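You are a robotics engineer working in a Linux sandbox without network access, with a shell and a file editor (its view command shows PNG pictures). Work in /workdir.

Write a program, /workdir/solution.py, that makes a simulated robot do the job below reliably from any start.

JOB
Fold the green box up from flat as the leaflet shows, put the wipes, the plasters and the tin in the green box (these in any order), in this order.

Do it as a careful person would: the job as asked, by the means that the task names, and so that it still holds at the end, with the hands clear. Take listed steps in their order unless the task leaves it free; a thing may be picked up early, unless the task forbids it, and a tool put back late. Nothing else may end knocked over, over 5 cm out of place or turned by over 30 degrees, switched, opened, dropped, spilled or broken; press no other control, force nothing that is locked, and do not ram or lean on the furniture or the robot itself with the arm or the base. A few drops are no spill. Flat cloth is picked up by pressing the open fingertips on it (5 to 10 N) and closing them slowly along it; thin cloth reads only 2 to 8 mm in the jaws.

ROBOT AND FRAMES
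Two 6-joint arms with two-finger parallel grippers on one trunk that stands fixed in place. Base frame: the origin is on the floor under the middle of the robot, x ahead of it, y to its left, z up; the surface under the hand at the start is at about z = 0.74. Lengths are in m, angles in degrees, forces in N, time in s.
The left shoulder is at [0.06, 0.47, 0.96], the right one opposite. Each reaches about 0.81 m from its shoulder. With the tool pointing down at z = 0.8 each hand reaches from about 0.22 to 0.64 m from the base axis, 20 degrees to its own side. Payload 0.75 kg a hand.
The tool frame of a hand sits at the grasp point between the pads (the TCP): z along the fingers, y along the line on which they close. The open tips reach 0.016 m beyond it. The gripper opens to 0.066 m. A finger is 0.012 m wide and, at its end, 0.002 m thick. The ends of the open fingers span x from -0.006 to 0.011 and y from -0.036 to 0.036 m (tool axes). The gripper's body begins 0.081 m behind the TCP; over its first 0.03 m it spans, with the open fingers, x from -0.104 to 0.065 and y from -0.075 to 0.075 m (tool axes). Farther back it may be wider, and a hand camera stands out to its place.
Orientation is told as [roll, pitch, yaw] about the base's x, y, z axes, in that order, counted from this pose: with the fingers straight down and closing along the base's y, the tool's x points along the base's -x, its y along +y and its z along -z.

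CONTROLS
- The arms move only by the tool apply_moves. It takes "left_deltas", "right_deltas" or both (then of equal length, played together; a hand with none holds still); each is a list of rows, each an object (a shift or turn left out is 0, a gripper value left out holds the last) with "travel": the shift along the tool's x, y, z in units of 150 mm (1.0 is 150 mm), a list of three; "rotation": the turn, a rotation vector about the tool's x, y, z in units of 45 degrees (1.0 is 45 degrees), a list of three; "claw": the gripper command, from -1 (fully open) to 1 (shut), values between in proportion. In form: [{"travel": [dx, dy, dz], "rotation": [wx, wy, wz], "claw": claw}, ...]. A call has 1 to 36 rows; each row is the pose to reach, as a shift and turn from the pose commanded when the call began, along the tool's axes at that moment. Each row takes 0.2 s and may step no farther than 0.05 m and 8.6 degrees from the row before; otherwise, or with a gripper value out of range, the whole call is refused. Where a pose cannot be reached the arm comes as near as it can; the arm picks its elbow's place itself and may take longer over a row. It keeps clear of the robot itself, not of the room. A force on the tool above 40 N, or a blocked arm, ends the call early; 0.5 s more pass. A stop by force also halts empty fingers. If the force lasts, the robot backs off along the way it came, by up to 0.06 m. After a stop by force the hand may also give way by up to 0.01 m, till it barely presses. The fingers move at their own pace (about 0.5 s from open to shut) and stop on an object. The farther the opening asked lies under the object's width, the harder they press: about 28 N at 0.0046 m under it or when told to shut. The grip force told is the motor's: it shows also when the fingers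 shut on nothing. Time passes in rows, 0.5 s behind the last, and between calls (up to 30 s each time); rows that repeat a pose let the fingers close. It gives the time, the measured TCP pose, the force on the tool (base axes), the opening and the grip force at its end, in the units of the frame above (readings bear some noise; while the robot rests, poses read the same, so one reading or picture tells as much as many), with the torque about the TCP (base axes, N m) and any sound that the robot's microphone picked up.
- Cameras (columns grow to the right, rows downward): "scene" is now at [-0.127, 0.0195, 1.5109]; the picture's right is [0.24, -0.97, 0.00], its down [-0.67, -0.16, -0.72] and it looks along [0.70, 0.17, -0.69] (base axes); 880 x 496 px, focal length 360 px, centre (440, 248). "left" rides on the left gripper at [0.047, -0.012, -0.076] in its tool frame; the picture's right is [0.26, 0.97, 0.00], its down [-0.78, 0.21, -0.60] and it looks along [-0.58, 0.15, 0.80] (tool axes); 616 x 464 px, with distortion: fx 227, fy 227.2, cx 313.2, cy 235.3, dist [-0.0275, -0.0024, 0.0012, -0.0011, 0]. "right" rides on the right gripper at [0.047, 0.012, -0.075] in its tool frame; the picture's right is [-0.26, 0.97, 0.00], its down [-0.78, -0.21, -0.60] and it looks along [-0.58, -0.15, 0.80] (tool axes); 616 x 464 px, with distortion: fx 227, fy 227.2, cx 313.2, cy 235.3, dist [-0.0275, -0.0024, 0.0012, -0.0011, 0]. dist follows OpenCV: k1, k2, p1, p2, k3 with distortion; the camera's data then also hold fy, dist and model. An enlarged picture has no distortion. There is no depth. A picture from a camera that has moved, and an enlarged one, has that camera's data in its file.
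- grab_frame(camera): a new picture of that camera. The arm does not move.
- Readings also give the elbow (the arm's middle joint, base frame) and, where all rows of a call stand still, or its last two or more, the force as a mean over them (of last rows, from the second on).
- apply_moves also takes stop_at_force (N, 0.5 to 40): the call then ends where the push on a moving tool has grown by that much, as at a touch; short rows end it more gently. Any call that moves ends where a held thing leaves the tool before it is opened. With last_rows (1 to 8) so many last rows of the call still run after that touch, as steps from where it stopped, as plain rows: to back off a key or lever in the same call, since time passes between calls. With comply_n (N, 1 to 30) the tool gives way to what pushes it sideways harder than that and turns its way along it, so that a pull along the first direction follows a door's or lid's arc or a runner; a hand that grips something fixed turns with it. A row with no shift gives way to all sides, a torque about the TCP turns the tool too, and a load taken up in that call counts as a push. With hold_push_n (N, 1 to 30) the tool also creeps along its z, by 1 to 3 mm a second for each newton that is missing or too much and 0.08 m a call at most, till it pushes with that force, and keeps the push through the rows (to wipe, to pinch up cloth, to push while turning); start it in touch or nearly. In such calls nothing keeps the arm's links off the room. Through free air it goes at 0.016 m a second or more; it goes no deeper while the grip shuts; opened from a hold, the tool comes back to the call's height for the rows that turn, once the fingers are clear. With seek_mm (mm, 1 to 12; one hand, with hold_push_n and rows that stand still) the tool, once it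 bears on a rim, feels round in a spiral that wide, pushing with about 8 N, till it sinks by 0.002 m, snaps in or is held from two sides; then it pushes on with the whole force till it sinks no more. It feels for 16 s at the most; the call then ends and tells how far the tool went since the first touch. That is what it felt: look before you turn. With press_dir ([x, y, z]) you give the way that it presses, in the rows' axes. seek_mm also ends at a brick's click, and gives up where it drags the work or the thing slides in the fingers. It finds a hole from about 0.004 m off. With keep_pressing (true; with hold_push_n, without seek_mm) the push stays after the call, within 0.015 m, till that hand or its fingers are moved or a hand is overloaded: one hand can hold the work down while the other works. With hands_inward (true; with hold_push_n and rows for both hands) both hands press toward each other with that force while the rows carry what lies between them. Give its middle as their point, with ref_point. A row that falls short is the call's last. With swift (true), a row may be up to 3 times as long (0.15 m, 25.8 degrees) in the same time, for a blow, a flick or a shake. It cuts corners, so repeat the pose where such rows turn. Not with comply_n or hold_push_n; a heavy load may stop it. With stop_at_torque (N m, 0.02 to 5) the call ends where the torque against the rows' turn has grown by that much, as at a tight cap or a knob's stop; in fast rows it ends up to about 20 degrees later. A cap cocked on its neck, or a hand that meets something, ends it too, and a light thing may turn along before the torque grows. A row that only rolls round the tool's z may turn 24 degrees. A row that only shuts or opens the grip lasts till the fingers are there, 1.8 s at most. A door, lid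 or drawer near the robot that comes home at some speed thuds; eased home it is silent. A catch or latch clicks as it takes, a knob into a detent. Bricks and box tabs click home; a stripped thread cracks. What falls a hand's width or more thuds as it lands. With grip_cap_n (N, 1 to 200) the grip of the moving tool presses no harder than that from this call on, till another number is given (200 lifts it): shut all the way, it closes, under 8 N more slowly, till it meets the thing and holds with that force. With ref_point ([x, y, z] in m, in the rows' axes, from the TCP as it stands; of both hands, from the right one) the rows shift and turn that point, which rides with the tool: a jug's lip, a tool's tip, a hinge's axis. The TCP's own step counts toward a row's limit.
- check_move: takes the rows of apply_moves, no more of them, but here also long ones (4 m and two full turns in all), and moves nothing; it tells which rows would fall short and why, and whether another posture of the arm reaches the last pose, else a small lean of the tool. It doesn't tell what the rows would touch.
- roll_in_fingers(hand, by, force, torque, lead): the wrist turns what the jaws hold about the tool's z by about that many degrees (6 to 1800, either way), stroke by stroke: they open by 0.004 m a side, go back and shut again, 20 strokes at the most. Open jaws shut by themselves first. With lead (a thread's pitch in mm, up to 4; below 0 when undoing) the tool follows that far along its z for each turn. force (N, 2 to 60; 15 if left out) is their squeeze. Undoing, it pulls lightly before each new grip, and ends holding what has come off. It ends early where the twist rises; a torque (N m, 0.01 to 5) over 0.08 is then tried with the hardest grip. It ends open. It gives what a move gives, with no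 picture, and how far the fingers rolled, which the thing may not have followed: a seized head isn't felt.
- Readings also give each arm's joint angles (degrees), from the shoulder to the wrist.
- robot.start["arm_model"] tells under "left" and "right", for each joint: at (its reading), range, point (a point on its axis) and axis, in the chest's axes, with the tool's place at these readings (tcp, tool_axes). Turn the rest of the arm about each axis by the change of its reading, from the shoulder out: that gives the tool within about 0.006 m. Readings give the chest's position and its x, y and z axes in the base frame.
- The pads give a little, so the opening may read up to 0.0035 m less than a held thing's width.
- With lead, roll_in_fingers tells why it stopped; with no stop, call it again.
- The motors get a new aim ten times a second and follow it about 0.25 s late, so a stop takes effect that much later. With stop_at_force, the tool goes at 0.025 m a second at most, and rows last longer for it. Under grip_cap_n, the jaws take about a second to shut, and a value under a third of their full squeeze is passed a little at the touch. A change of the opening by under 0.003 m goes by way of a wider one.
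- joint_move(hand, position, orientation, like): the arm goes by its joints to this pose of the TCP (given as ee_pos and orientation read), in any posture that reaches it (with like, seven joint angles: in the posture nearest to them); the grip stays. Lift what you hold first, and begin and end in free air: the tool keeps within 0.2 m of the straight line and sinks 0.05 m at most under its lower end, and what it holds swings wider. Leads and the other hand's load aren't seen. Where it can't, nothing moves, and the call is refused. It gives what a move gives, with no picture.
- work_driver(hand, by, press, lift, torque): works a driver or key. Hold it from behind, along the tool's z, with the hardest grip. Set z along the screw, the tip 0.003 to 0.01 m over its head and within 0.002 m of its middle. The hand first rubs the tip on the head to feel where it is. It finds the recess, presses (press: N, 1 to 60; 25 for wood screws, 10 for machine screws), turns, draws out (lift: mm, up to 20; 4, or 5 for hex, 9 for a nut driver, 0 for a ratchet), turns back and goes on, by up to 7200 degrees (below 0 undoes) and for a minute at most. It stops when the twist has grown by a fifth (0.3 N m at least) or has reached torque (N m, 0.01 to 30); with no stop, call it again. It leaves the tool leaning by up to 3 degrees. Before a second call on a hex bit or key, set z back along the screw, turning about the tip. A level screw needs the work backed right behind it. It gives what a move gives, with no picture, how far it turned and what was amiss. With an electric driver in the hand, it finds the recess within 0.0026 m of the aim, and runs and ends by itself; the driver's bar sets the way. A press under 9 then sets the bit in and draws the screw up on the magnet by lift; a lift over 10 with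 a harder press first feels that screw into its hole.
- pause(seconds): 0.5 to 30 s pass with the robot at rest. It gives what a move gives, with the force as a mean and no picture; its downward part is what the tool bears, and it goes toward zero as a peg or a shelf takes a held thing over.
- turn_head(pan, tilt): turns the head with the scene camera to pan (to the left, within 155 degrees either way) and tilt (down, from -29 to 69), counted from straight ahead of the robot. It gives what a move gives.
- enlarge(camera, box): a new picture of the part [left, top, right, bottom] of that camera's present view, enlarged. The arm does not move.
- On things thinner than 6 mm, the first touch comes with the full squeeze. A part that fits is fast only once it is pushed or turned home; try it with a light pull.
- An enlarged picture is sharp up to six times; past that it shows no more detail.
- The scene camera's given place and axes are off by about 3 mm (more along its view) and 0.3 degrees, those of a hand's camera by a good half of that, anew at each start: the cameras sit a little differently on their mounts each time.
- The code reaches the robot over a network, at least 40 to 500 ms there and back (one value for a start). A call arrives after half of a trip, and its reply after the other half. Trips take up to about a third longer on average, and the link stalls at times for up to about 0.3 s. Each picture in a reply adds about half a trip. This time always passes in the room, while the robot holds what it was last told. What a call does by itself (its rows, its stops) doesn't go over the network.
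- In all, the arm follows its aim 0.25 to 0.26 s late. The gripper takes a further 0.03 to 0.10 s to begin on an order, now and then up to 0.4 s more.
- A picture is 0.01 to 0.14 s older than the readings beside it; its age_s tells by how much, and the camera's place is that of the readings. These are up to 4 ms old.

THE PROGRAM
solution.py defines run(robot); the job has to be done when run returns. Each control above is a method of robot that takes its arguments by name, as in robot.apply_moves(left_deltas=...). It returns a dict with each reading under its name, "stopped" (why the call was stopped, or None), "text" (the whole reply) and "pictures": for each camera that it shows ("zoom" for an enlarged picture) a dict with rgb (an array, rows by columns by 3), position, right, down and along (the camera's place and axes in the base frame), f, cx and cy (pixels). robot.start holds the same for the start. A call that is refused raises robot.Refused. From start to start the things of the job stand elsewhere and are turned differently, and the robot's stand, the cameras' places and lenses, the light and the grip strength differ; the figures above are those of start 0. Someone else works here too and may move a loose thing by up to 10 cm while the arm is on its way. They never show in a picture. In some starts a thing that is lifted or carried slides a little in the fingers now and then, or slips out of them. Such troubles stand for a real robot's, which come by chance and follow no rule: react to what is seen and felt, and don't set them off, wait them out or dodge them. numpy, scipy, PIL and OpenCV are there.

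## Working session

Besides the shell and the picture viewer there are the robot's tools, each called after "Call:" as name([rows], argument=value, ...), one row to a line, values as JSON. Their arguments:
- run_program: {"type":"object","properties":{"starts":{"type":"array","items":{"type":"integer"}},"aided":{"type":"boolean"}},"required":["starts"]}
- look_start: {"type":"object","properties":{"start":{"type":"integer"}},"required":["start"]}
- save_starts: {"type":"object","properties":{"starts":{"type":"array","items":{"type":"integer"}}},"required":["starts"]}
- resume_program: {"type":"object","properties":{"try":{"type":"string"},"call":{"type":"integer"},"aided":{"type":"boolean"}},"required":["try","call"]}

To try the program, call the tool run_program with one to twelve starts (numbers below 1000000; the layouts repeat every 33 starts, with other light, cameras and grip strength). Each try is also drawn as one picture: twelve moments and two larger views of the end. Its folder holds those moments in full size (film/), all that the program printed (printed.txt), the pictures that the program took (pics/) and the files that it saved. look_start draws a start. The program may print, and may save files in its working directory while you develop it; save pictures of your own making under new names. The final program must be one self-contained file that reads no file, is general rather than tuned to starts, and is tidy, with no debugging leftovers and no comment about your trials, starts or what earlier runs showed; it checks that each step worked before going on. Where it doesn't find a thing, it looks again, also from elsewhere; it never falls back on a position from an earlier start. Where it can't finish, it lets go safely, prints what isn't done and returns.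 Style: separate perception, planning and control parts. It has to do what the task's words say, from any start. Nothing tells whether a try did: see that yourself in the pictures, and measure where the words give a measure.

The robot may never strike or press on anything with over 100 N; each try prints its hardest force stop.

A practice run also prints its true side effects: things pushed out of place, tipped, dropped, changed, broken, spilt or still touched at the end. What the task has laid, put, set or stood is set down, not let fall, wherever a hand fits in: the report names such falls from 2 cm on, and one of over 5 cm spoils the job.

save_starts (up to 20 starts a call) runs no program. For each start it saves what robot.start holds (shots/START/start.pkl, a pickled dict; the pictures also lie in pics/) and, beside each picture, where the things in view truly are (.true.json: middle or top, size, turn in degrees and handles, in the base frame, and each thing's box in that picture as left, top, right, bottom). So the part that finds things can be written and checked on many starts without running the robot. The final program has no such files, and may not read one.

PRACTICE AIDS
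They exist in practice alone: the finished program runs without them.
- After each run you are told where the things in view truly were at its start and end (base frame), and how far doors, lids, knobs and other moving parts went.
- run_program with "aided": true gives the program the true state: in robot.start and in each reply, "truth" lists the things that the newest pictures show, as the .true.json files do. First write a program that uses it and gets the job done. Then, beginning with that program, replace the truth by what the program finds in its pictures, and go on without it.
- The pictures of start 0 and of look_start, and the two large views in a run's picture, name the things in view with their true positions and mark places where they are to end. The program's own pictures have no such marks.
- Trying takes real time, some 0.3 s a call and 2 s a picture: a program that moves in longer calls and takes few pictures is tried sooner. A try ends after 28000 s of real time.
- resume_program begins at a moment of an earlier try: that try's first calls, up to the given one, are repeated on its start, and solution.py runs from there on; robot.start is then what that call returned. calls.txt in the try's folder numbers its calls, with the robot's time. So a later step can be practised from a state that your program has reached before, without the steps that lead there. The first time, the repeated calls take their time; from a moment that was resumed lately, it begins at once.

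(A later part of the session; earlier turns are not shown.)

```bash
cd /workdir; cat src/c_find.py src/e_plan.py
```

```text
CELL = 0.005
GRID = np.stack(np.meshgrid(np.arange(-0.1, 1.0, CELL), np.arange(-0.7, 0.9, CELL), [TABLE_Z], indexing="ij"), -1)[:, :, 0]
DECK_SHADOW = 0.2


def cell_of(P):
    return (P[..., :2] - GRID[0, 0, :2]) / CELL


def morph(mask, operation, radius):
    size = 2 * round(radius / CELL) + 1
    disc = cv2.getStructuringElement(cv2.MORPH_ELLIPSE, (size, size))
    return cv2.morphologyEx(mask.astype(np.uint8), operation, disc) > 0


def distance_to(mask):
    """Distance of each cell from the mask, negative inside it."""
    outside, inside = (cv2.distanceTransform(m.astype(np.uint8), cv2.DIST_L2, 5) for m in (~mask, mask))
    return np.clip((outside - inside) * CELL, -1, 1)


def from_above(pic):
    """The picture laid onto the table's plane, and which cells it shows."""
    return pic.sample(pic.project(GRID)), pic.shows(GRID) & (GRID[..., 0] > DECK_SHADOW)


def silhouette(box, pic):
    """The cells of the table's plane that the box covers in the picture."""
    mask = np.zeros(GRID.shape[:2], np.uint8)
    for name, panel in PANELS.items():
        ray = box.point(name, panel["corners"]) - pic.p
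        cells = cell_of(pic.p + ray * (TABLE_Z - pic.p[2]) / ray[:, 2:])
        cv2.fillConvexPoly(mask, np.round(cells[:, ::-1] * 16).astype(np.int32), 1, shift=4)
    return morph(mask, cv2.MORPH_CLOSE, CELL)


def search_box(box, pic, turns, within):
    """The place (x, y, yaw) near the box's own where its shape best covers the green in the picture."""
    colour, shown = from_above(pic)
    green = np.where(is_card(colour), 1.0, np.where(is_robot(colour), 0.0, -1.0)) * shown
    half = round(0.26 / CELL)
    green = np.pad(green, half).astype(np.float32)
    i, j = np.round(cell_of(box.p)).astype(int)
    near, found = np.linalg.norm(GRID - box.p, axis=-1) < within, []
    for yaw in box.yaw + turns:
        shape = silhouette(box.moved([*GRID[i, j, :2], yaw]), pic)
        template = np.pad(2.0 * shape - morph(shape, cv2.MORPH_DILATE, 0.015), half)
        template = template[i:i + 2 * half + 1, j:j + 2 * half + 1].astype(np.float32)
        score = np.where(near, cv2.matchTemplate(green, template, cv2.TM_CCORR), -np.inf)
        found.append((score.max(), *GRID.reshape(-1, 3)[score.argmax(), :2], yaw))
    return np.array(max(found)[1:])


def refold(box, pics, part):
    """The box with the crease angles of one wall, ear or end flap that agree best with the pictures."""
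    moving = MOVES_WITH[:, HINGES.index(part + "o" if part in ("L", "R") else part)]

    def rating(shape):
        confirmed, denied = evidence(shape, pics, 6)
        return confirmed.sum() - denied.sum() if shape is box or confirmed[moving].sum() > 5 else -np.inf

    def best(shapes):
        return max([box] + [box.folded(**shape) for shape in shapes], key=rating)

    if part not in ("L", "R"):
        return best({part: angle} for angle in range(-4, 112, 4))
    outer, strip, inner = (part + panel for panel in "oti")
    bends = {0, 180, round(box.angle[strip] + box.angle[inner])}
    box = best({outer: angle, strip: bend / 2, inner: bend / 2} for angle in range(-2, 95, 4) for bend in bends)
    return best({strip: bend / 2, inner: bend / 2} for bend in range(0, 185, 6))


class Sighting:
    """A belief fitted to pictures, with how well they bear it out."""

    def __init__(self, prior, pics, reaches):
        self.belief = prior.fitted(pics, reaches)
        self.box = self.belief.box
        confirmed, denied = evidence(self.box, pics)
        self.confirmed, self.score = confirmed.sum(), confirmed.sum() - denied.sum()
        self.doubt = (denied.sum() + 10) / (confirmed.sum() + 1)
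        wrong = [name for name, yes, no in zip(HINGES, confirmed[1:], denied[1:]) if no > 3 + 0.4 * yes]
        self.wrong = {name[0] if name[-1] in "oti" else name for name in wrong}


def sight_box(prior, pics, changed=(), reaches=(16, 10, 6, 4, 3)):
    """Fits the belief to the pictures, and tries other angles for the parts that may have changed."""
    best, parts = Sighting(prior, pics, reaches), set(changed)
    for _ in range(2):
        box, start = best.box, prior.copy()
        for part in sorted(parts, key=lambda name: (name not in ("F", "B"), name)):
            box = refold(box, pics, part)
        angles = {name: box.angle[name] for name in HINGES if abs(box.angle[name] - best.box.angle[name]) > 3}
        if not angles:
            break
        if prior.C[0, 0] > 0.003 ** 2:
            start.x[:3] = best.box.state[:3]
        start.expect(5, **angles)
        trial = Sighting(start, pics, reaches[-4:])
        if trial.score < best.score + 4 or trial.confirmed < best.confirmed + 2:
            break
        best, prior, parts = trial, start, trial.wrong & parts
    return best


class TableMap:
    """Distances on the table's plane: to low things, to tall things, and to the end of the free table top."""

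    def __init__(self, pic, box):
        colour, shown = from_above(pic)
        light, covered = colour.mean(-1), morph(silhouette(box, pic), cv2.MORPH_DILATE, 0.015)
        tint = np.ptp(colour, axis=-1) / (light + 0.05)
        pale = shown & (tint < 0.2) & ~is_robot(colour)
        contrast = np.abs(light - cv2.GaussianBlur(light, (0, 0), 1.2)) / (light + 0.01)
        plain = morph(pale & (contrast < 0.025) | covered, cv2.MORPH_OPEN, 0.03)
        labels = cv2.connectedComponents(plain.astype(np.uint8), connectivity=4)[1]
        table = labels == labels[tuple(np.round(cell_of(box.p)).astype(int))]
        table = morph(table, cv2.MORPH_DILATE, 0.01) & (pale | covered)
        red, green, blue = np.moveaxis(colour, -1, 0)
        coloured = shown & ~is_robot(colour) & ((red > 1.2 * green) | (blue > 1.3 * red) | (tint > 0.7))
        low = morph(morph(coloured & ~covered, cv2.MORPH_CLOSE, 0.01), cv2.MORPH_OPEN, 0.01)
        printed = morph((pale | shown & is_card(colour)) & ~table & ~low, cv2.MORPH_CLOSE, 0.01)
        patches = cv2.connectedComponents(morph(printed, cv2.MORPH_OPEN, 0.03).astype(np.uint8))[1]
        inner = np.where(morph(patches > 0, cv2.MORPH_ERODE, 0.02), patches, 0)
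        marks = np.bincount(inner.ravel(), ((contrast > 0.06) & (light > 0.55)).ravel(), patches.max() + 1)
        tall = (patches > 0) & (marks[patches] * CELL ** 2 > 0.003)
        self.to_low, self.to_tall, self.to_rim = distance_to(low), distance_to(tall), distance_to(~table)


# ---------------------------------------------------------------------------------------------
# PLANNING
# ---------------------------------------------------------------------------------------------

TRAVEL_Z = TABLE_Z + 0.115
INNER, BETWEEN = -1, 0
WALL_BEND, EAR_BEND, TIPPING = 155, 155, 100
PUSH_OVER = ((-6, 86, -10, 66), (-32, 76, -18, 66), (-38, 69, -26, 66), (-38, 68, -28, 46))
ROLL_IN = tuple((x, z, roll, (2.5 - x) / np.cos(roll * RAD)) for x, z, roll in (
    (-39, 60, -26), (-37, 49, -20), (-33, 40, -14), (-35, 28, -6), (-34, 18, 0), (-27, 14, 0), (-20, 15, 0),
    (-14, 17, 0), (-10, 21, 0)))


def above(pose, distance):
    p, R = pose[:2]
    return p - R[:, 2] * distance, R


class Section:
    """The upright plane across a crease of the base: x outward from the crease and z up, in millimetres."""

    def __init__(self, box, side):
        outward = SIGN[side] * (Y if side in "FB" else X)
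        self.origin = box.point("base", outward * [HALF_LENGTH, HALF_WIDTH, 0] * MM)
        self.outward = box.R @ outward
        self.axis, self.upright = np.cross(self.outward, Z), tool_axes(-Z, self.outward)

    def measure(self, point):
        return (point - self.origin) @ self.outward / MM, (point[2] - self.origin[2]) / MM

    def hold(self, finger, x, z, roll, width):
        """The waypoint with this fingertip at (x, z); a positive roll lifts the outer finger."""
        lean = rot(self.axis, roll)
        offset = self.outward * x + Z * z - finger * lean @ self.outward * width / 2
        return self.origin + offset * MM, lean @ self.upright, width * MM

    def path(self, finger, *keys):
        """Waypoints from key to key, each (x, z, roll, width)."""
        way = []
        for a, b in zip(np.array(keys), np.array(keys[1:])):
            x, z, roll, width = np.abs(b - a)
            count = int(max(1, width // 4, np.ceil(roll / 5), np.ceil(np.hypot(x, z) / 5)))
            way += [self.hold(finger, *key) for key in np.linspace(a, b, count + 1)[1:]]
        return way


def press_pose(box, x):
    """Both open fingertips on the flat card, x along the box."""
    return box.point("base", [x * MM, 0, CARD / 2]), box.R @ R_DOWN


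def bend_pose(box, wall, angle):
    return Section(box, wall).hold(BETWEEN, *polar(46, angle), np.clip(angle - 90, -15, 38), 0)[:2]


def ear_pose(box, ear, angle):
    box, sx, sy = box.folded(**{ear: angle}), SIGN[ear[0]], SIGN[ear[1]]
    R = box.frames[ear][1]
    return box.point(ear, np.array([134 * sx, 96 * sy, 0]) * MM), tool_axes(-sy * R[:, 1], R[:, 2])


def wall_grasp(box, wall, x=0, height=32, pitch=0):
    """A hold on a long wall, with the hand's camera toward the side that the hand leans to."""
    R, sy = box.frames[wall][1], SIGN[wall]
    axes = tool_axes(R @ [np.sin(pitch * RAD), -sy * np.cos(pitch * RAD), 0], R[:, 2])
    axes = axes @ HALF_TURN if axes[:, 0] @ R[:, 0] * pitch > 0 else axes
    return box.point(wall, np.array([x, sy * (HALF_WIDTH + height), 0]) * MM), axes


def tipped(box, end, angle, points):
    """Points of the box when it is tipped onto one end, and the turn that takes them there."""
    crease, lean = Section(box, end).origin, rot(box.R[:, 1] * SIGN[end], angle)
    return crease + (points - crease) @ lean.T + Z * 2 * MM * min(1, angle / 20), lean


def tip_pose(box, end, wall, angle):
    p, R = wall_grasp(box, wall, 20 * SIGN[end], 22, 40 * SIGN[end])
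    p, lean = tipped(box, end, angle, p)
    return p, lean @ R


def anchor_pose(box, end, lean, x, z, roll=0):
    """Both fingertips side by side over one end, with the hand leaning outward and its camera looking in."""
    section = Section(box, end)
    R = rot(box.R[:, 0], roll) @ rot(section.axis, -lean) @ tool_axes(-Z, section.axis)
    return section.origin + (section.outward * x + Z * z) * MM, R


def ear_hold(box, end, lean, along):
    """The waypoint with a fingertip on the sloping top of each ear of one end, this far along the ears."""
    front, back = (box.point(end + wall, np.array([(95 + along) * SIGN[end], (132.5 - 0.532 * along) * SIGN[wall], 0]) * MM)
                   for wall in "FB")
    apart = np.linalg.norm(back - front)
    roll = np.arcsin((back - front)[2] / apart) / RAD
    return (front + back) / 2, anchor_pose(box, end, lean, 0, 0, roll)[1], apart - 0.002


def end_pose(box, end, y, z):
    """The fingers across the double wall of one end, y along that wall."""
    p, R, _ = Section(box, end).hold(BETWEEN, -3.2, z, 0, 0)
    return p + box.R[:, 1] * y * MM, R


def lift_keys(box, end):
    """Keys that come down behind a raised flap and carry its edge up along its arc."""
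    x, z = Section(box, end).measure(box.point(end + "i", X * SIGN[end] * 0.2192))
    slope = np.arctan2(z, x) / RAD
    arc = [polar(np.hypot(x, z), angle) + [2, -16] for angle in np.linspace(slope, max(slope, 60), 3)]
    points = [(x + 14, max(z + 25, 110)), (x + 14, z - 16), *arc]
    return [(*point, -18, 66) for point in points] + [PUSH_OVER[0]]


def other(side):
    return {"L": "R", "R": "L", "F": "B", "B": "F"}[side]


class Way:
    """One way to do a step: the hand's key poses for a given box, the first of them in free air.

    support: points that have to lie on the table; swept: for each later key, points of the box that swing through the air.
    """

    def __init__(self, hand, keys, flip=False, support=(), swept=(), **options):
        self.hand, self.options, self.support, self.swept = hand, options, np.array(support), np.array(swept)
        self.points = np.array([key[0] for key in keys])
        self.points[0, 2] = max(self.points[0, 2], TRAVEL_Z)
        self.axes = np.array([key[1] for key in keys]) @ (HALF_TURN if flip else np.eye(3))

    def start(self, box):
        return box.R @ self.points[0] + box.p * [1, 1, 0], box.R @ self.axes[0]


def either_way(hand, keys, **options):
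    return [Way(hand, keys, flip, **options) for flip in (False, True)]


def far_corners(box, part, angles):
    """For each angle of a wall or an ear, the corners of the ears that swing widest with it."""
    ears = [ear for ear in EARS if ear.endswith(part)]
    return [np.concatenate([box.folded(**{part: angle}).point(ear, PANELS[ear]["corners"][3:]) for ear in ears])
            for angle in angles]


def lift_ways(box, wall):
    section = Section(box, wall)
    keys = [section.hold(INNER, -4.5, z, roll, 66) for z, roll in ((70, 0), (0, -2), (0, 20), (0, 45))]
    return [either_way("left", keys, support=[section.origin + section.outward * 0.06],
                       swept=far_corners(box, wall, (35, 60, 100)))]


def bend_ways(box, wall):
    angles = (box.angle[wall], 90, 128, WALL_BEND)
    keys = [bend_pose(box, wall, angle) for angle in angles]
    return [either_way("left", [above(keys[0], 0.06)] + keys, swept=far_corners(box, wall, angles))]


def ear_ways(box, ear):
    keys = [ear_pose(box, ear, angle) for angle in np.linspace(box.angle[ear], EAR_BEND, 5)]
    return [either_way("left", [above(keys[0], 0.07)] + keys)]


def tip_ways(box, end):
    far = other(end)
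    outline = np.concatenate([box.point(name, PANELS[name]["corners"]) for name in (far + "i", far + "F", far + "B")])
    angles = np.linspace(0, TIPPING, 5)
    swept = [tipped(box, end, angle, outline)[0] for angle in angles]
    support = [box.point("base", X * SIGN[end] * 0.15)]
    ways = []
    for wall in "FB":
        keys = [tip_pose(box, end, wall, angle) for angle in angles]
        ways.append(Way("left", [above(keys[0], 0.08)] + keys, support=support, swept=swept, wall=wall))
    return [ways]


def tuck_ways(box, end):
    section, keys = Section(box, end), [*lift_keys(box, end)[:2], *PUSH_OVER[::2], *ROLL_IN[2::3]]
    anchors = [Way("right", [anchor_pose(box, other(end), lean, x, z) for x, z in ((15, 105), (0, 38))], lean=lean)
               for lean in (15, 22, 30)]
    return [either_way("left", [section.hold(INNER, *key) for key in keys]), anchors]


def press_ways(box, end):
    return [either_way("left", [end_pose(box, end, 0, z) for z in (125, 58)])]


def carry_ways(box):
    """Ways to move the box: by a wall that stands, else by pressing on the card, which cannot turn it."""
    walls = [wall for wall in "FB" if box.angle[wall] > 65]
    grasps = [(wall_grasp(box, wall, height=36), dict(wall=wall)) for wall in walls]
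    presses = [(press_pose(box, x), dict(x=x)) for x in (0, -65, 65, -190, 190)]
    return [way for pose, options in grasps or presses for way in either_way("left", [above(pose, 0.07), pose], **options)]


class Step:
    """One fold: its kind, the part that it works on, and the crease angles that it should leave."""

    def __init__(self, kind, part, result):
        self.kind, self.part, self.result, self.name = kind, part, result, f"{kind} {part}"

    def ways(self, box):
        """For each hand that takes part, its possible ways, with the box at the origin."""
        build = {"pinch": lift_ways, "raise": lift_ways, "bend": bend_ways, "ear": ear_ways, "tip": tip_ways,
                 "tuck": tuck_ways, "press": press_ways}[self.kind]
        return build(box.moved([0, 0, 0]), self.part)


def locked_angles(end):
    return {end + part: angle for part, angle in zip("otiFB", (89.5, 80, 99, 89.5, 89.5))}


def is_locked(box, end):
    return box.angle[end + "o"] > 80 and box.angle[end + "t"] + box.angle[end + "i"] > 165


def folds_to_do(box, latched=()):
    """The folds still missing, in the leaflet's order; those within one group may come in any order."""
    angle, groups = box.angle, []
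    begun = any(angle[ear] > 40 for ear in EARS)
    for wall in sorted("FB", key=lambda name: -angle[name]):
        stages = (("pinch", 33, min(0.6 * angle[wall] + 20, 38)), ("raise", 48, 57), ("bend", 60 if begun else 70, 77))
        groups += [[Step(kind, wall, {wall: result})] for kind, done, result in stages if angle[wall] < done]
    ends = [end for end in "LR" if end not in latched and not is_locked(box, end)]
    groups.append([Step("ear", ear, {ear: 76}) for ear in EARS if ear[0] in ends and angle[ear] < 62])
    groups.append([Step("tip", end, {end + "o": 42}) for end in ends if angle[end + "o"] < 27])
    groups.append([Step("press", end, {}) for end in "LR" if end not in ends and end not in latched])
    away = box.R[:, 0] @ (box.p - SHOULDER["right"])
    for end in sorted(ends, key=lambda name: -SIGN[name] * away):
        groups.append([Step("tuck", end, dict(locked_angles(end), F=86, B=86))])
    return [group for group in groups if group]


HAND_PARTS = np.array([(-93, 0, -131, 42), (57, -12, -99, 22), (0, 40, -86, 55), (0, -40, -86, 55), (0, 0, -169, 61),
                       (0, 36, -16, 30), (0, -36, -16, 30)]) * MM
LINK_RADIUS = 0.04
JOINT_LOW, JOINT_HIGH = np.array([[-175, -104, 2, -175, 6, -175], [175, 70, 178, 175, 126, 175]])
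JOINT_WORTH = np.array([3, 3, 3, 3, 2, 5]) * MM
DECK_FRONT, LOW_TOP, TALL_TOP = 0.157, 0.785, 1.02
ENOUGH, WANTED = 0.010, 0.022


def gap(across, up):
    """Distance from a block, given the distances beyond its side and beyond its top."""
    return np.hypot(np.maximum(across, 0), np.maximum(up, 0)) + np.minimum(np.maximum(across, up), 0)


def read_map(field, P):
    cells = np.clip(np.round(cell_of(P)).astype(int), 0, np.array(field.shape) - 1)
    return field[cells[..., 0], cells[..., 1]]


def at_spots(spots, points):
    """Points given for a box at the origin, for the box at each spot (x, y, yaw); also the spots' turns."""
    turns = Rotation.from_rotvec(spots[:, 2:] * Z, degrees=True).as_matrix()
    return points @ turns.transpose(0, 2, 1) + spots[:, None] * [1, 1, 0], turns


class Planner:
    """Rates poses and places for the box by their margin: the least room to any limit, in metres."""

    def __init__(self, rig, table):
        self.rig, self.table = rig, table

    def clearance(self, P):
        x, y, z = np.moveaxis(P, -1, 0)
        deck = gap(x - DECK_FRONT, np.abs(z - 0.796) - 0.026)
        posts = gap(np.hypot(x - 0.06, np.abs(y) - 0.47) - 0.087, np.abs(z - 0.853) - 0.033)
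        low, tall = gap(read_map(self.table.to_low, P), z - LOW_TOP), gap(read_map(self.table.to_tall, P), z - TALL_TOP)
        return np.minimum(np.minimum(deck, posts), np.minimum(low, tall))

    def pose_margin(self, hand, p, R, fingers=True):
        """Margin of a run of poses (the last array axis but the poses' own), and points on the arm's links."""
        q, spare, wrist, elbow = self.rig.belief.as_read(hand, p - R @ TIP, R)
        joints = (np.minimum(q - JOINT_LOW, JOINT_HIGH - q) * JOINT_WORTH).min(-1)
        parts = HAND_PARTS if fingers else HAND_PARTS[:-2]
        room = self.clearance(p[..., None, :] + parts[:, :3] @ np.swapaxes(R, -1, -2)) - parts[:, 3]
        links = elbow[..., None, :] + (wrist - elbow)[..., None, :] * np.linspace(0, 1, 5)[:, None]
        limit = np.minimum(spare, joints + 0.006)
        margin = np.minimum.reduce([spare, joints, 4 * limit - 0.018, room.min(-1) + 0.01, self.clearance(links).min(-1) - LINK_RADIUS])
        smooth = (np.abs(np.diff(q, axis=-2)) < 100).all((-1, -2))
        return np.where(smooth, margin.min(-1), -1), links

    def is_clear(self, hand, path):
        """Whether a way through these joint angles keeps the hand as free as its two ends do, or free."""
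        p, R = (np.array(part) for part in zip(*(chain(hand, q)[:2] for q in path)))
        parts = (p + R @ TIP)[:, None] + HAND_PARTS[:, :3] @ R.transpose(0, 2, 1)
        room = (self.clearance(parts) - HAND_PARTS[:, 3]).min(1)
        return room.min() > min(room[0], room[-1], 0.01) - 0.008

    def way_margin(self, way, spots):
        p, turns = at_spots(spots, way.points)
        margin, links = self.pose_margin(way.hand, p, turns[:, None] @ way.axes)
        if len(way.support):
            margin = np.minimum(margin, read_map(self.table.to_rim, at_spots(spots, way.support)[0]).min(1))
        if len(way.swept):
            near = np.flatnonzero(margin > -0.02)
            swept = at_spots(spots[near], way.swept.reshape(-1, 3))[0].reshape(len(near), *way.swept.shape[:2], 1, 3)
            apart = np.linalg.norm(swept - links[near, 1:, None], axis=-1).min((1, 2, 3), initial=1) - LINK_RADIUS
            margin[near] = np.minimum.reduce([margin[near], apart, self.clearance(swept).min((1, 2, 3), initial=1)])
        return margin

    def step_margin(self, step, box, spots):
        return np.min([np.max([self.way_margin(way, spots) for way in ways], 0) for ways in step.ways(box)], 0)

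    def best_ways(self, step, box):
        """The best way for each hand with the box where it is, and their least margin."""
        def rating(way):
            return min(self.way_margin(way, box.state[None, :3])[0], 0.04)

        ways = [max(ways, key=rating) for ways in step.ways(box)]
        return ways, min(map(rating, ways))

    def room(self, box, spots):
        """Margin of the box itself at each spot."""
        box = box.moved([0, 0, 0])
        outline = at_spots(spots, box.place(EDGE_PANEL, EDGE_POINT)[::5])[0]
        base = at_spots(spots, box.point("base", PANELS["base"]["corners"] * 0.8))[0]
        free = np.minimum(self.clearance(outline), outline[..., 0] - 0.07).min(1)
        return np.minimum(free, read_map(self.table.to_rim, base).min(1) + 0.015)

    def routes(self, box):
        """A grid of spots around the box with, for each way to carry it, the cost and the trail to each spot."""
        axes = [np.arange(value - np.ceil(max(value - low, 0) / step) * step, max(high, value + step / 2), step)
                for value, low, high, step in ((box.p[0], 0.25, 0.52, 0.015), (box.p[1], -0.1, 0.52, 0.015))]
        spots = np.stack(np.meshgrid(*axes, box.yaw + np.arange(0, 360, 15), indexing="ij"), -1)
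        index, spots = np.arange(spots[..., 0].size).reshape(spots.shape[:3]), spots.reshape(-1, 3)
        here, room = np.abs(spots - box.state[:3]).sum(1).argmin(), self.room(box, spots)
        padded = np.pad(index, ((1, 1), (1, 1), (0, 0)), constant_values=-1)
        hops = np.array(np.meshgrid(*[(-1, 0, 1)] * 3)).reshape(3, -1).T
        there = np.array([np.roll(padded, hop, (0, 1, 2))[1:-1, 1:-1].ravel() for hop in hops])
        length = np.linalg.norm(hops, axis=1)[:, None] * 0.015 * (1 + 1000 * np.maximum(0, 0.015 - room))
        usable = np.flatnonzero(room > min(room[here], 0) - 0.015)
        routes = []
        for way in carry_ways(box.moved([0, 0, 0])):
            turning, held = "wall" in way.options, np.zeros(len(spots), bool)
            tried = usable if turning else usable[spots[usable, 2] == box.yaw]
            margin = self.way_margin(way, spots[tried])
            held[tried] = margin > np.clip(margin[tried == here][0] - 0.001, -0.005, ENOUGH)
            linked = (there >= 0) & held & held[there] & (length > 0)
            graph = csr_matrix((length[linked], (there[linked], np.nonzero(linked)[1])), (len(spots),) * 2)
            cost, trail = dijkstra(graph, indices=here, return_predecessors=True)
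            routes.append((cost + abs(way.options.get("x", 0)) * MM / 2 if held[here] else cost + np.inf, trail, way))
        return spots, routes

    def relocation(self, box, steps):
        """Where to take the box so that as many of the steps as possible fit: way, spots to pass, margin."""
        spots, routes = self.routes(box)
        costs = np.array([cost for cost, _, _ in routes])
        chosen, shape, least = np.flatnonzero(np.isfinite(costs.min(0))), box, None
        if not len(chosen):
            return None, [], -1
        for step in steps:
            after = shape.folded(**step.result)
            margin = np.minimum(self.step_margin(step, shape, spots[chosen]),
                                np.minimum(self.room(shape, spots[chosen]), self.room(after, spots[chosen])) + 0.005)
            if least is None:
                fits, least = margin >= min(WANTED, margin.max() - 0.002), margin
            elif not (fits := margin >= WANTED).any():
                break
            chosen, least, shape = chosen[fits], np.minimum(least, margin)[fits], after
        best = (np.minimum(least, 0.04) * 20 - costs.min(0)[chosen]).argmax()
        _, trail, way = routes[costs[:, chosen[best]].argmin()]
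        path = [chosen[best]]
        while trail[path[0]] >= 0:
            path.insert(0, trail[path[0]])
        path = np.c_[spots[path, :2], np.unwrap(spots[path, 2], period=360)]
        path[1:-1] = (path[:-2] + path[1:-1] + path[2:]) / 3
        return way, path, least[best]

    def view_pose(self, hand, point, roll=0, spin=0):
        """A pose from which the hand's camera looks at the point, or None."""
        heading = np.degrees(np.arctan2(*(point - SHOULDER[hand])[1::-1]))
        for lean in (-5, 5, -15, 15, 25, 35):
            R = rot(Z, heading) @ rot(X, roll) @ rot(Y, -lean) @ rot(Z, spin) @ R_DOWN
            eye, ray = R @ [0.043, 0, -0.092], R @ [-0.5, 0, 0.87]
            p = point - eye + ray * (TABLE_Z + 0.135 + eye[2] - point[2]) / ray[2]
            if self.pose_margin(hand, p[None], R[None])[0] > WANTED:
                return p, R
        return None
```

```bash
cd /workdir; cat src/g_ctl.py
```

```text
# ---------------------------------------------------------------------------------------------
# CONTROL
# ---------------------------------------------------------------------------------------------

PARK = {"left": (np.array([0.27, 0.50, 1.06]), R_DOWN), "right": (np.array([0.30, -0.45, 1.05]), R_DOWN)}
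PINCH_PRESS, EAR_PRESS, UPRIGHT = 30, 13, 89
COMPLIANCE = np.array([0.8, 0.12, 0.15, 0.9, 0.3, 5.5])  # degrees per newton metre


class Interrupted(Exception):
    """A motion ended early or could not be made."""


class SagModel:
    """Learns how far the soft joints rest from their aims: an offset, a load term and friction."""

    def __init__(self, hand):
        self.hand, self.slack = hand, np.zeros(6)
        self.weights = np.r_[np.zeros(6), 0, 0.13, 0.14, 0.45, 0.3, 0, np.ones(6)]
        self.C = np.diag(np.r_[[0.15] * 6, 0, 0.03, 0.05, 0.2, 0.2, 0, [0.25] * 6] ** 2)

    def loads(self, q):
        """Gravity torques, friction bands and the fingertips' Jacobian (millimetres and degrees)."""
        p, R, axes, points = chain(self.hand, q)
        masses = ((points[1:3].mean(0), 0.8, 1), (points[2:4].mean(0), 0.9, 2), (p - 0.125 * R[:, 2], 1.0, 5))
        torque = sum(9.8 * mass * (np.cross(centre - points, -Z) * axes).sum(1) * (np.arange(6) <= last)
                     for centre, mass, last in masses)
        band = np.array([0.13, 0.13 + 0.08 * abs(torque[1]), 0.4, 0.2, 0.22, 0.17])
        return torque, band, np.r_[np.cross(axes, p + R @ TIP - points).T * RAD / MM, axes.T]

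    def aim(self, q, push):
        """The aim that brings the joints to q; push tells which way each of them is moving."""
        torque, band, _ = self.loads(q)
        offset, load, friction = self.weights.reshape(3, 6)
        return q - offset - load * torque + friction * band * push

    def advance(self, before, after):
        self.slack = np.clip(self.slack + (after - before) / self.loads(after)[1], -1, 1)

    def learn(self, aim, p, R):
        torque, band, J = self.loads(aim)
        p0, R0 = chain(self.hand, aim)[:2]
        H = np.c_[J, J * torque, -J * band * self.slack]
        miss = np.r_[(p + R @ TIP - p0 - R0 @ TIP) / MM, rotvec(R @ R0.T)] - H @ self.weights
        if np.linalg.norm(miss[:3]) < 15:
            self.C[:6, :6] += np.diag([0.06, 0.05, 0.05, 0.06, 0.06, 0.06]) ** 2
            K = self.C @ H.T @ np.linalg.inv(H @ self.C @ H.T + np.diag([0.7, 0.7, 0.8, 0.4, 0.4, 0.4]) ** 2)
            self.weights, self.C = self.weights + K @ miss, self.C - K @ H @ self.C


class Arm:
    """Moves one hand through true poses; a waypoint is (position, axes) with or without an opening."""

    def __init__(self, rig, hand):
        self.rig, self.hand, self.sag = rig, hand, SagModel(hand)
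        self.wanted = self.aim = None
        self.push, self.opening = np.zeros(6), FULL_OPEN
        self.pressing, self.trim, self.idle_force = 0, np.zeros(3), np.zeros(3)

    def told(self, name):
        return self.rig.readings[f"{self.hand}_{name}"]

    @property
    def reading(self):
        return np.array(self.told("ee_pos")), rpy(*self.told("orientation")), np.delete(self.told("joint angles"), 2)

    @property
    def width(self):
        return self.told("gripper_width")

    def true_pose(self, reading):
        p, R = self.rig.belief.true_tool(self.hand, reading)[:2]
        return p + R @ TIP, R

    @property
    def pose(self):
        return self.true_pose(self.reading)

    @property
    def goal(self):
        return self.true_pose((*chain(self.hand, self.wanted)[:2], self.wanted))

    def joints(self, p, R):
        q, spare = self.rig.belief.as_read(self.hand, p - R @ TIP, R)[:2]
        if spare < 0.001 or (q < JOINT_LOW - [0, 0, 0, 0, 4, 0]).any() or (q > JOINT_HIGH).any():
            raise Interrupted("out of reach")
        return q

    def rest_here(self):
        self.aim, self.pressing = self.reading[:2], 0
        self.wanted = posture(self.hand, *self.aim)[0]

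    def take_over(self, position=None):
        """Makes the commanded pose a known one, with the elbow up: the present one, or pointing down elsewhere."""
        position, angles = (self.told("ee_pos"), self.told("orientation")) if position is None else (position, [0, 0, 0])
        aim = np.array(position), rpy(*angles)
        q = posture(self.hand, *aim)[0]
        try:
            stopped = self.rig.call("joint_move", hand=self.hand, position=list(position), orientation=angles,
                                    like=list(np.insert(q, 2, 0)))["stopped"]
        except Interrupted:
            stopped = True
        self.rest_here()
        if not stopped:
            self.aim, self.wanted = aim, q

    def follow(self, way, step=0.025, loaded=False, press=0, **options):
        """Goes along straight pieces, with the jaws whichever way round is nearer.

        loaded: the hand touches something; press: it pushes straight down with this force all the way.
        """
        rows, (p0, R0) = [], self.goal
        for p, R, *opening in way:
            R = R if R[:, 1] @ R0[:, 1] > 0 else R @ HALF_TURN
            w = rotvec(R0.T @ R)
            count = int(max(1, np.ceil(np.linalg.norm(p - p0) / step), np.ceil(np.linalg.norm(w) / 6)))
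            rows += [(self.joints(p0 + (p - p0) * t, R0 @ turn(w * t)), opening[0] if opening else None)
                     for t in np.arange(1, count + 1) / count]
            p0, R0 = p, R
        self.play(rows, loaded or press > 0, press, options)

    def go(self, *waypoint, **options):
        self.follow([waypoint], **options)

    def rise(self, height, **options):
        p, R = self.goal
        self.go(p + Z * height, R, **options)

    def back_off(self, distance, **options):
        self.go(*above(self.goal, distance), **options)

    def swing_path(self, p, R, floor):
        """Joint angles on the way to a pose: all joints turn evenly, but the fingertips stay above the floor."""
        last, path = self.joints(p, R), []
        for q in np.linspace(self.wanted, last, 2 + int(np.abs(last - self.wanted).max() / 2))[1:]:
            place, axes = self.true_pose((*chain(self.hand, q)[:2], q))
            path.append(self.joints(place + Z * (floor - place[2]), axes) if place[2] < floor - MM else q)
        return path

    def swing(self, path, opening=None, step=0.035, loaded=False):
        rows, (p0, R0) = [], chain(self.hand, self.wanted)[:2]
        for q, following in zip(path, path[1:]):
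            p, R = chain(self.hand, following)[:2]
            if np.linalg.norm(p - p0) > step or np.linalg.norm(rotvec(R0.T @ R)) > 7:
                rows.append((q, opening))
                p0, R0 = chain(self.hand, q)[:2]
        self.play(rows + [(path[-1], opening)], loaded, 0, {})

    def settle(self):
        for _ in range(2):
            if np.linalg.norm(self.pose[0] - self.goal[0]) > MM:
                self.go(*self.goal)

    def bear(self, force, sideways=True):
        """Presses straight down where the hand stands, and trims the push by what the motors feel."""
        if force != self.pressing:
            self.go(*self.goal, press=force)
        for _ in range(3):
            excess = self.told("wrist_force") - self.idle_force - Z * force
            excess[:2] *= sideways
            if np.linalg.norm(excess[:2]) > 3 or excess[2] < -2.5 or min(excess[2], -self.trim[2]) > 5:
                self.trim = np.clip(self.trim + excess * [0.5, 0.5, 0.8], -16, [16, 16, 0])
                self.go(*self.goal, press=force)

    def play(self, rows, loaded, press, options):
        last = self.wanted if press else posture(self.hand, *self.reading[:2])[0]
        before, aims = posture(self.hand, *self.aim)[0], []
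        if np.abs(np.diff([self.wanted] + [q for q, _ in rows], axis=0)).max() > 90:
            raise Interrupted("the wrist would have to wind round")
        self.trim = self.trim * (press > 0)
        rising = np.arange(self.pressing + 7, press + 7, 7).clip(max=press)
        for force, q, opening in [(force, last, None) for force in rising] + [(press, *row) for row in rows]:
            effort = (self.trim - Z * force) @ self.sag.loads(q)[2][:3] * MM / RAD
            self.push, last = np.clip(self.push + (q - last) / 0.1, -1, 1), q
            if force > self.pressing:
                self.push = np.where(np.abs(effort) > 0.1 * force, np.sign(effort), self.push)
            if opening is not None and (abs(opening - self.opening) > 0.0031 or opening in (0, FULL_OPEN)):
                self.opening = opening
            aim = self.sag.aim(q, self.push) + COMPLIANCE * effort
            aims += [(between, self.opening) for between in short_steps(self.hand, before, aim)]
            before, self.pressing = aim, force
        done = 0
        while done < len(aims):
            done += self.send(aims[done:done + 36], options)
        self.wanted = last
        if not loaded:
            self.sag.learn(aims[-1][0], *self.reading[:2])
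            self.idle_force = np.array(self.told("wrist_force"))

    def send(self, aims, options):
        """Plays up to 36 aims and returns how many of them are done."""
        (p0, R0), rows, before = self.aim, [], posture(self.hand, *self.aim)[0]
        for q, opening in aims:
            p, R = chain(self.hand, q)[:2]
            rows.append({"travel": list(R0.T @ (p - p0) / 0.15), "rotation": list(rotvec(R0.T @ R) / 45),
                         "claw": claw(opening)})
            self.sag.advance(before, q)
            before = q
        reply = self.rig.call("apply_moves", **{self.hand + "_deltas": rows}, **options)
        self.aim = p, R
        if reply["stopped"]:
            self.rest_here()
            if "left the tool" not in reply["stopped"]:
                raise Interrupted(reply["stopped"])
            row = re.search(r"row (\d+)", reply["stopped"])
            return max(1, int(row.group(1)) - 1) if row else len(aims)
        if any("reach" in key for key in reply):
            self.take_over()
            raise Interrupted("a pose was not reached")
        return len(aims)

    def grip(self, opening, force=200):
        """Opens or shuts the jaws with the arm at rest; returns their width."""
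        self.opening = opening
        if self.rig.call("apply_moves", **{self.hand + "_deltas": [{"claw": claw(opening)}]}, grip_cap_n=force)["stopped"]:
            self.aim = self.reading[:2]
        return self.width


def short_steps(hand, start, end):
    """Joint angles from start to end, so close together that each makes one row."""
    (p0, R0), (p1, R1) = chain(hand, start)[:2], chain(hand, end)[:2]
    count = 1 + int(max(np.linalg.norm(p1 - p0) / 0.047, np.linalg.norm(rotvec(R0.T @ R1)) / 8.2))
    return np.linspace(start, end, count + 1)[1:]


def claw(opening):
    return float(np.clip(1 - 2 * opening / FULL_OPEN, -1, 1))


class Rig:
    """The robot with its latest readings, its two arms and the belief about where things are."""

    def __init__(self, robot):
        self.robot, self.readings, self.belief = robot, robot.start, Belief()
        self.arms = {hand: Arm(self, hand) for hand in SHOULDER}
        self.clicks, self.overview = 0, None

    def call(self, name, **arguments):
        try:
            reply = getattr(self.robot, name)(**arguments)
        except self.robot.Refused as refusal:
            raise Interrupted(f"{name} was refused: {refusal}") from None
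        if "left_ee_pos" in reply:
            self.readings = reply
        self.clicks += str(reply.get("heard")).count("click")
        return reply

    def picture(self, camera):
        data = self.call("grab_frame", camera=camera)["pictures"][camera]
        pic = Picture(data, camera, self.arms[camera].reading if camera in self.arms else None)
        self.belief.locate(pic)
        if camera == "scene":
            self.overview = pic
        return pic

    def close_up(self, point, half=80):
        """An enlarged picture from the scene camera around a point."""
        rows, columns = self.overview.colour.shape[:2]
        halves = np.array([half * columns / rows, half])
        middle = np.clip(self.overview.project(point), halves, [columns, rows] - halves)
        frame = [int(value) for value in np.r_[middle - halves, middle + halves]]
        pic = Picture(self.call("enlarge", camera="scene", box=frame)["pictures"]["zoom"], "scene")
        self.belief.locate(pic)
        return pic


def keep_jaws(way):
    return [waypoint[:2] for waypoint in way]


def jaws_late(way):
    """The jaws answer sooner than the arm, so each opening is ordered one row later."""
    return [way[0][:2]] + [(*pose[:2], earlier[2]) for pose, earlier in zip(way[1:] + way[-1:], way)]


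def take_card(arm, pose, opening, force=200):
    """Comes down over an upright panel and shuts the jaws on it."""
    arm.go(*above(pose, 0.05), opening)
    arm.go(*pose)
    arm.settle()
    if not 0.0007 < arm.grip(0, force) < 0.008:
        raise Interrupted("no card between the fingers")


def pinch_wall(arm, box, wall, roll):
    """Pinches a lying wall between its crease and its edge, and rolls the hand so that the edge comes up."""
    section = Section(box, wall)

    def hold(height, angle, width=66):
        return section.hold(INNER, -4.5, height, angle, width)

    arm.follow([hold(40, roll), hold(6, roll)])
    arm.settle()
    arm.go(*hold(1.4, roll), loaded=True)
    arm.bear(PINCH_PRESS)
    width = arm.grip(0, 9) / MM
    if width > 15:
        arm.follow(keep_jaws(hold(1.4, angle, width - 1) for angle in np.linspace(roll, 44, 12)[1:]), press=PINCH_PRESS)
        roll = 44
    arm.follow([hold(4, roll, width)[:2], hold(8, roll), hold(8, roll)], loaded=True)
    arm.follow([hold(25, roll / 2), hold(70, 0)])


def raise_wall(arm, box, wall):
    """With one fingertip on the base, shuts the jaws under a slanting wall so that it stands up."""
    section, z = Section(box, wall), 1.4
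    arm.follow([section.hold(INNER, -8, height, 0, 66) for height in (40, 6)])
    arm.settle()
    arm.go(*section.hold(INNER, -8, z, 1, 66), loaded=True)
    arm.bear(16)
    arm.follow(section.path(INNER, (-8, z, 1, 66), (-8, z, 5, 30), (-8, z, 30, 8)), press=16, grip_cap_n=12)
    arm.follow(section.path(INNER, (-8, z, 30, 8), (-8, 4, 30, 8), (-8, 7, 0, 48)), loaded=True)
    arm.rise(0.085)


def bend_wall(arm, box, wall):
    """Bends a wall far inward, so that it springs back to nearly upright."""
    take_card(arm, bend_pose(box, wall, box.angle[wall]), 0.036, 12)
    for start, stop in ((box.angle[wall], 128), (128, WALL_BEND), (WALL_BEND, 91)):
        arm.follow([bend_pose(box, wall, angle) for angle in np.linspace(start, stop, 12)[1:]], loaded=True)
    arm.grip(0.04)
    arm.back_off(0.06)


def fold_ear(arm, box, ear):
    """Turns an ear far inward by rolling the wrist, and lets it go where it rests."""
    take_card(arm, ear_pose(box, ear, box.angle[ear]), 0.024)
    for start, stop in ((box.angle[ear], EAR_BEND), (EAR_BEND, 84)):
        angles = np.linspace(start, stop, 2 + int(abs(stop - start) / 5.8))[1:]
        arm.follow([ear_pose(box, ear, angle) for angle in angles], loaded=True)
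    arm.grip(0.024)
    arm.rise(0.08)


def tip_box(arm, box, end, wall):
    """Stands the box on one end and lays it back, so that the table creases that end's flap."""
    take_card(arm, tip_pose(box, end, wall, 0), 0.03)
    arc = [tip_pose(box, end, wall, angle) for angle in np.linspace(0, TIPPING, 22)]
    try:
        arm.follow(arc[1:], loaded=True)
    finally:
        reached = np.argmin([np.linalg.norm(p - arm.goal[0]) for p, _ in arc])
        arm.follow(arc[reached::-1], loaded=True)
    arm.grip(0.03)
    arm.back_off(0.09)


def slide_box(arm, box, path, wall):
    """Slides the box along the path by one of its walls."""
    take_card(arm, wall_grasp(box, wall, height=36), 0.03)
    arm.follow([wall_grasp(box.moved(spot), wall, height=36) for spot in path[1:]], loaded=True, step=0.012)
    arm.grip(0.03)
    arm.back_off(0.08)


def drag_box(arm, box, path, x):
    """Drags the lying card along the path under both fingertips."""
    arm.go(*above(press_pose(box, x), 0.005), FULL_OPEN)
    arm.settle()
    arm.go(*press_pose(box, x), loaded=True)
    for first in range(1, len(path), 2):
        arm.bear(14, sideways=False)
        arm.follow([press_pose(box.moved(spot), x) for spot in path[first:first + 2]], press=14, step=0.008)
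    arm.go(arm.pose[0] + Z * 0.01, arm.goal[1], loaded=True)
    arm.rise(0.07)


def hold_ears(arm, box, end, lean):
    """Holds the box down by the sloping tops of two ears; returns how far along the ears the fingertips stand."""
    along = next((u for u in range(42, 52) if ear_hold(box, end, lean, u)[2] < FULL_OPEN - MM), 52)
    p, R, width = ear_hold(box, end, lean, along)
    arm.go(p + Z * 0.008, R, min(width, FULL_OPEN))
    arm.settle()
    arm.go(p, R, loaded=True)
    arm.bear(EAR_PRESS)
    return along


def draw_walls_up(arm, box, end, lean, along):
    """Closes the fingers that stand on the ears, which draws both long walls upright."""
    start = np.array([box.angle["F"], box.angle["B"]])
    count = max(1, int((UPRIGHT - start.mean()) / 2.6))
    for front, back in np.linspace(start, [UPRIGHT, UPRIGHT], count + 1):
        shape = box.folded(F=front, B=back, **{end + "F": 87, end + "B": 87})
        arm.go(*ear_hold(shape, end, lean, along), press=EAR_PRESS)
        arm.bear(EAR_PRESS)


def level_walls(arm, box):
    """Closes further on the ears, and leans toward the one whose wall stands out more."""
    (p, R), front, back = arm.goal, box.angle["F"], box.angle["B"]
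    missing = UPRIGHT - (front + back) / 2
    closing = np.clip(1.6 * missing, 3.2, 8) * MM if missing > 1 else 0
    arm.go(p - Z * closing / 2, rot(box.R[:, 0], np.clip(1.2 * (back - front), -6, 6)) @ R, arm.opening - closing,
           press=EAR_PRESS)
    arm.bear(EAR_PRESS)


def hold_end(arm, box, end, lean):
    """Holds the box down by the top of a locked end."""
    arm.go(*anchor_pose(box, end, lean, -3.5, 68), 0.05)
    arm.settle()
    arm.go(*anchor_pose(box, end, lean, -3.5, 59), loaded=True)
    arm.bear(12)


def lift_flap(arm, box, end):
    """Stands a creased end flap upright with the back of the inner finger."""
    section, keys = Section(box, end), lift_keys(box, end)
    arm.follow([section.hold(INNER, *key) for key in keys[:2]])
    arm.follow(section.path(INNER, *keys[1:]), loaded=True)


def push_flap_over(arm, box, end):
    """Bends an upright flap over the ears, and brings the outer finger up against the outer wall."""
    section = Section(box, end)
    arm.follow(section.path(INNER, *PUSH_OVER[:3]), loaded=True)
    arm.follow(jaws_late(section.path(INNER, *PUSH_OVER[2:])), loaded=True)


def roll_flap(arm, box, end):
    """Turns the inner wall down between the fingers and strokes the tabs into their slots."""
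    section, keys = Section(box, end), PUSH_OVER[-1:] + ROLL_IN
    for pair in zip(keys, keys[1:]):
        arm.follow(section.path(INNER, *pair), loaded=True, grip_cap_n=30)
    arm.grip(0.0085)
    for z in (17, 13):
        arm.go(*end_pose(box, end, 0, z), loaded=True)
    arm.grip(0.016)
    arm.grip(0.03)
    arm.go(*end_pose(box, end, 0, 125))


def press_end(arm, box, end):
    """Presses on the top of a rolled-in end with shut fingers, at one place after another, till both tabs click."""
    clicks = arm.rig.clicks
    arm.grip(0, 10)
    for y in (0, 32, -32):
        arm.follow([end_pose(box, end, y, z) for z in (72, 65)])
        arm.settle()
        arm.go(*end_pose(box, end, y, 60), loaded=True)
        arm.bear(20)
        arm.go(*end_pose(box, end, y, 72))
        if arm.rig.clicks >= clicks + 2:
            break
    arm.go(*end_pose(box, end, 0, 125), FULL_OPEN)


FOLDS = {"pinch": pinch_wall, "raise": raise_wall, "bend": bend_wall, "ear": fold_ear, "tip": tip_box, "press": press_end}
```

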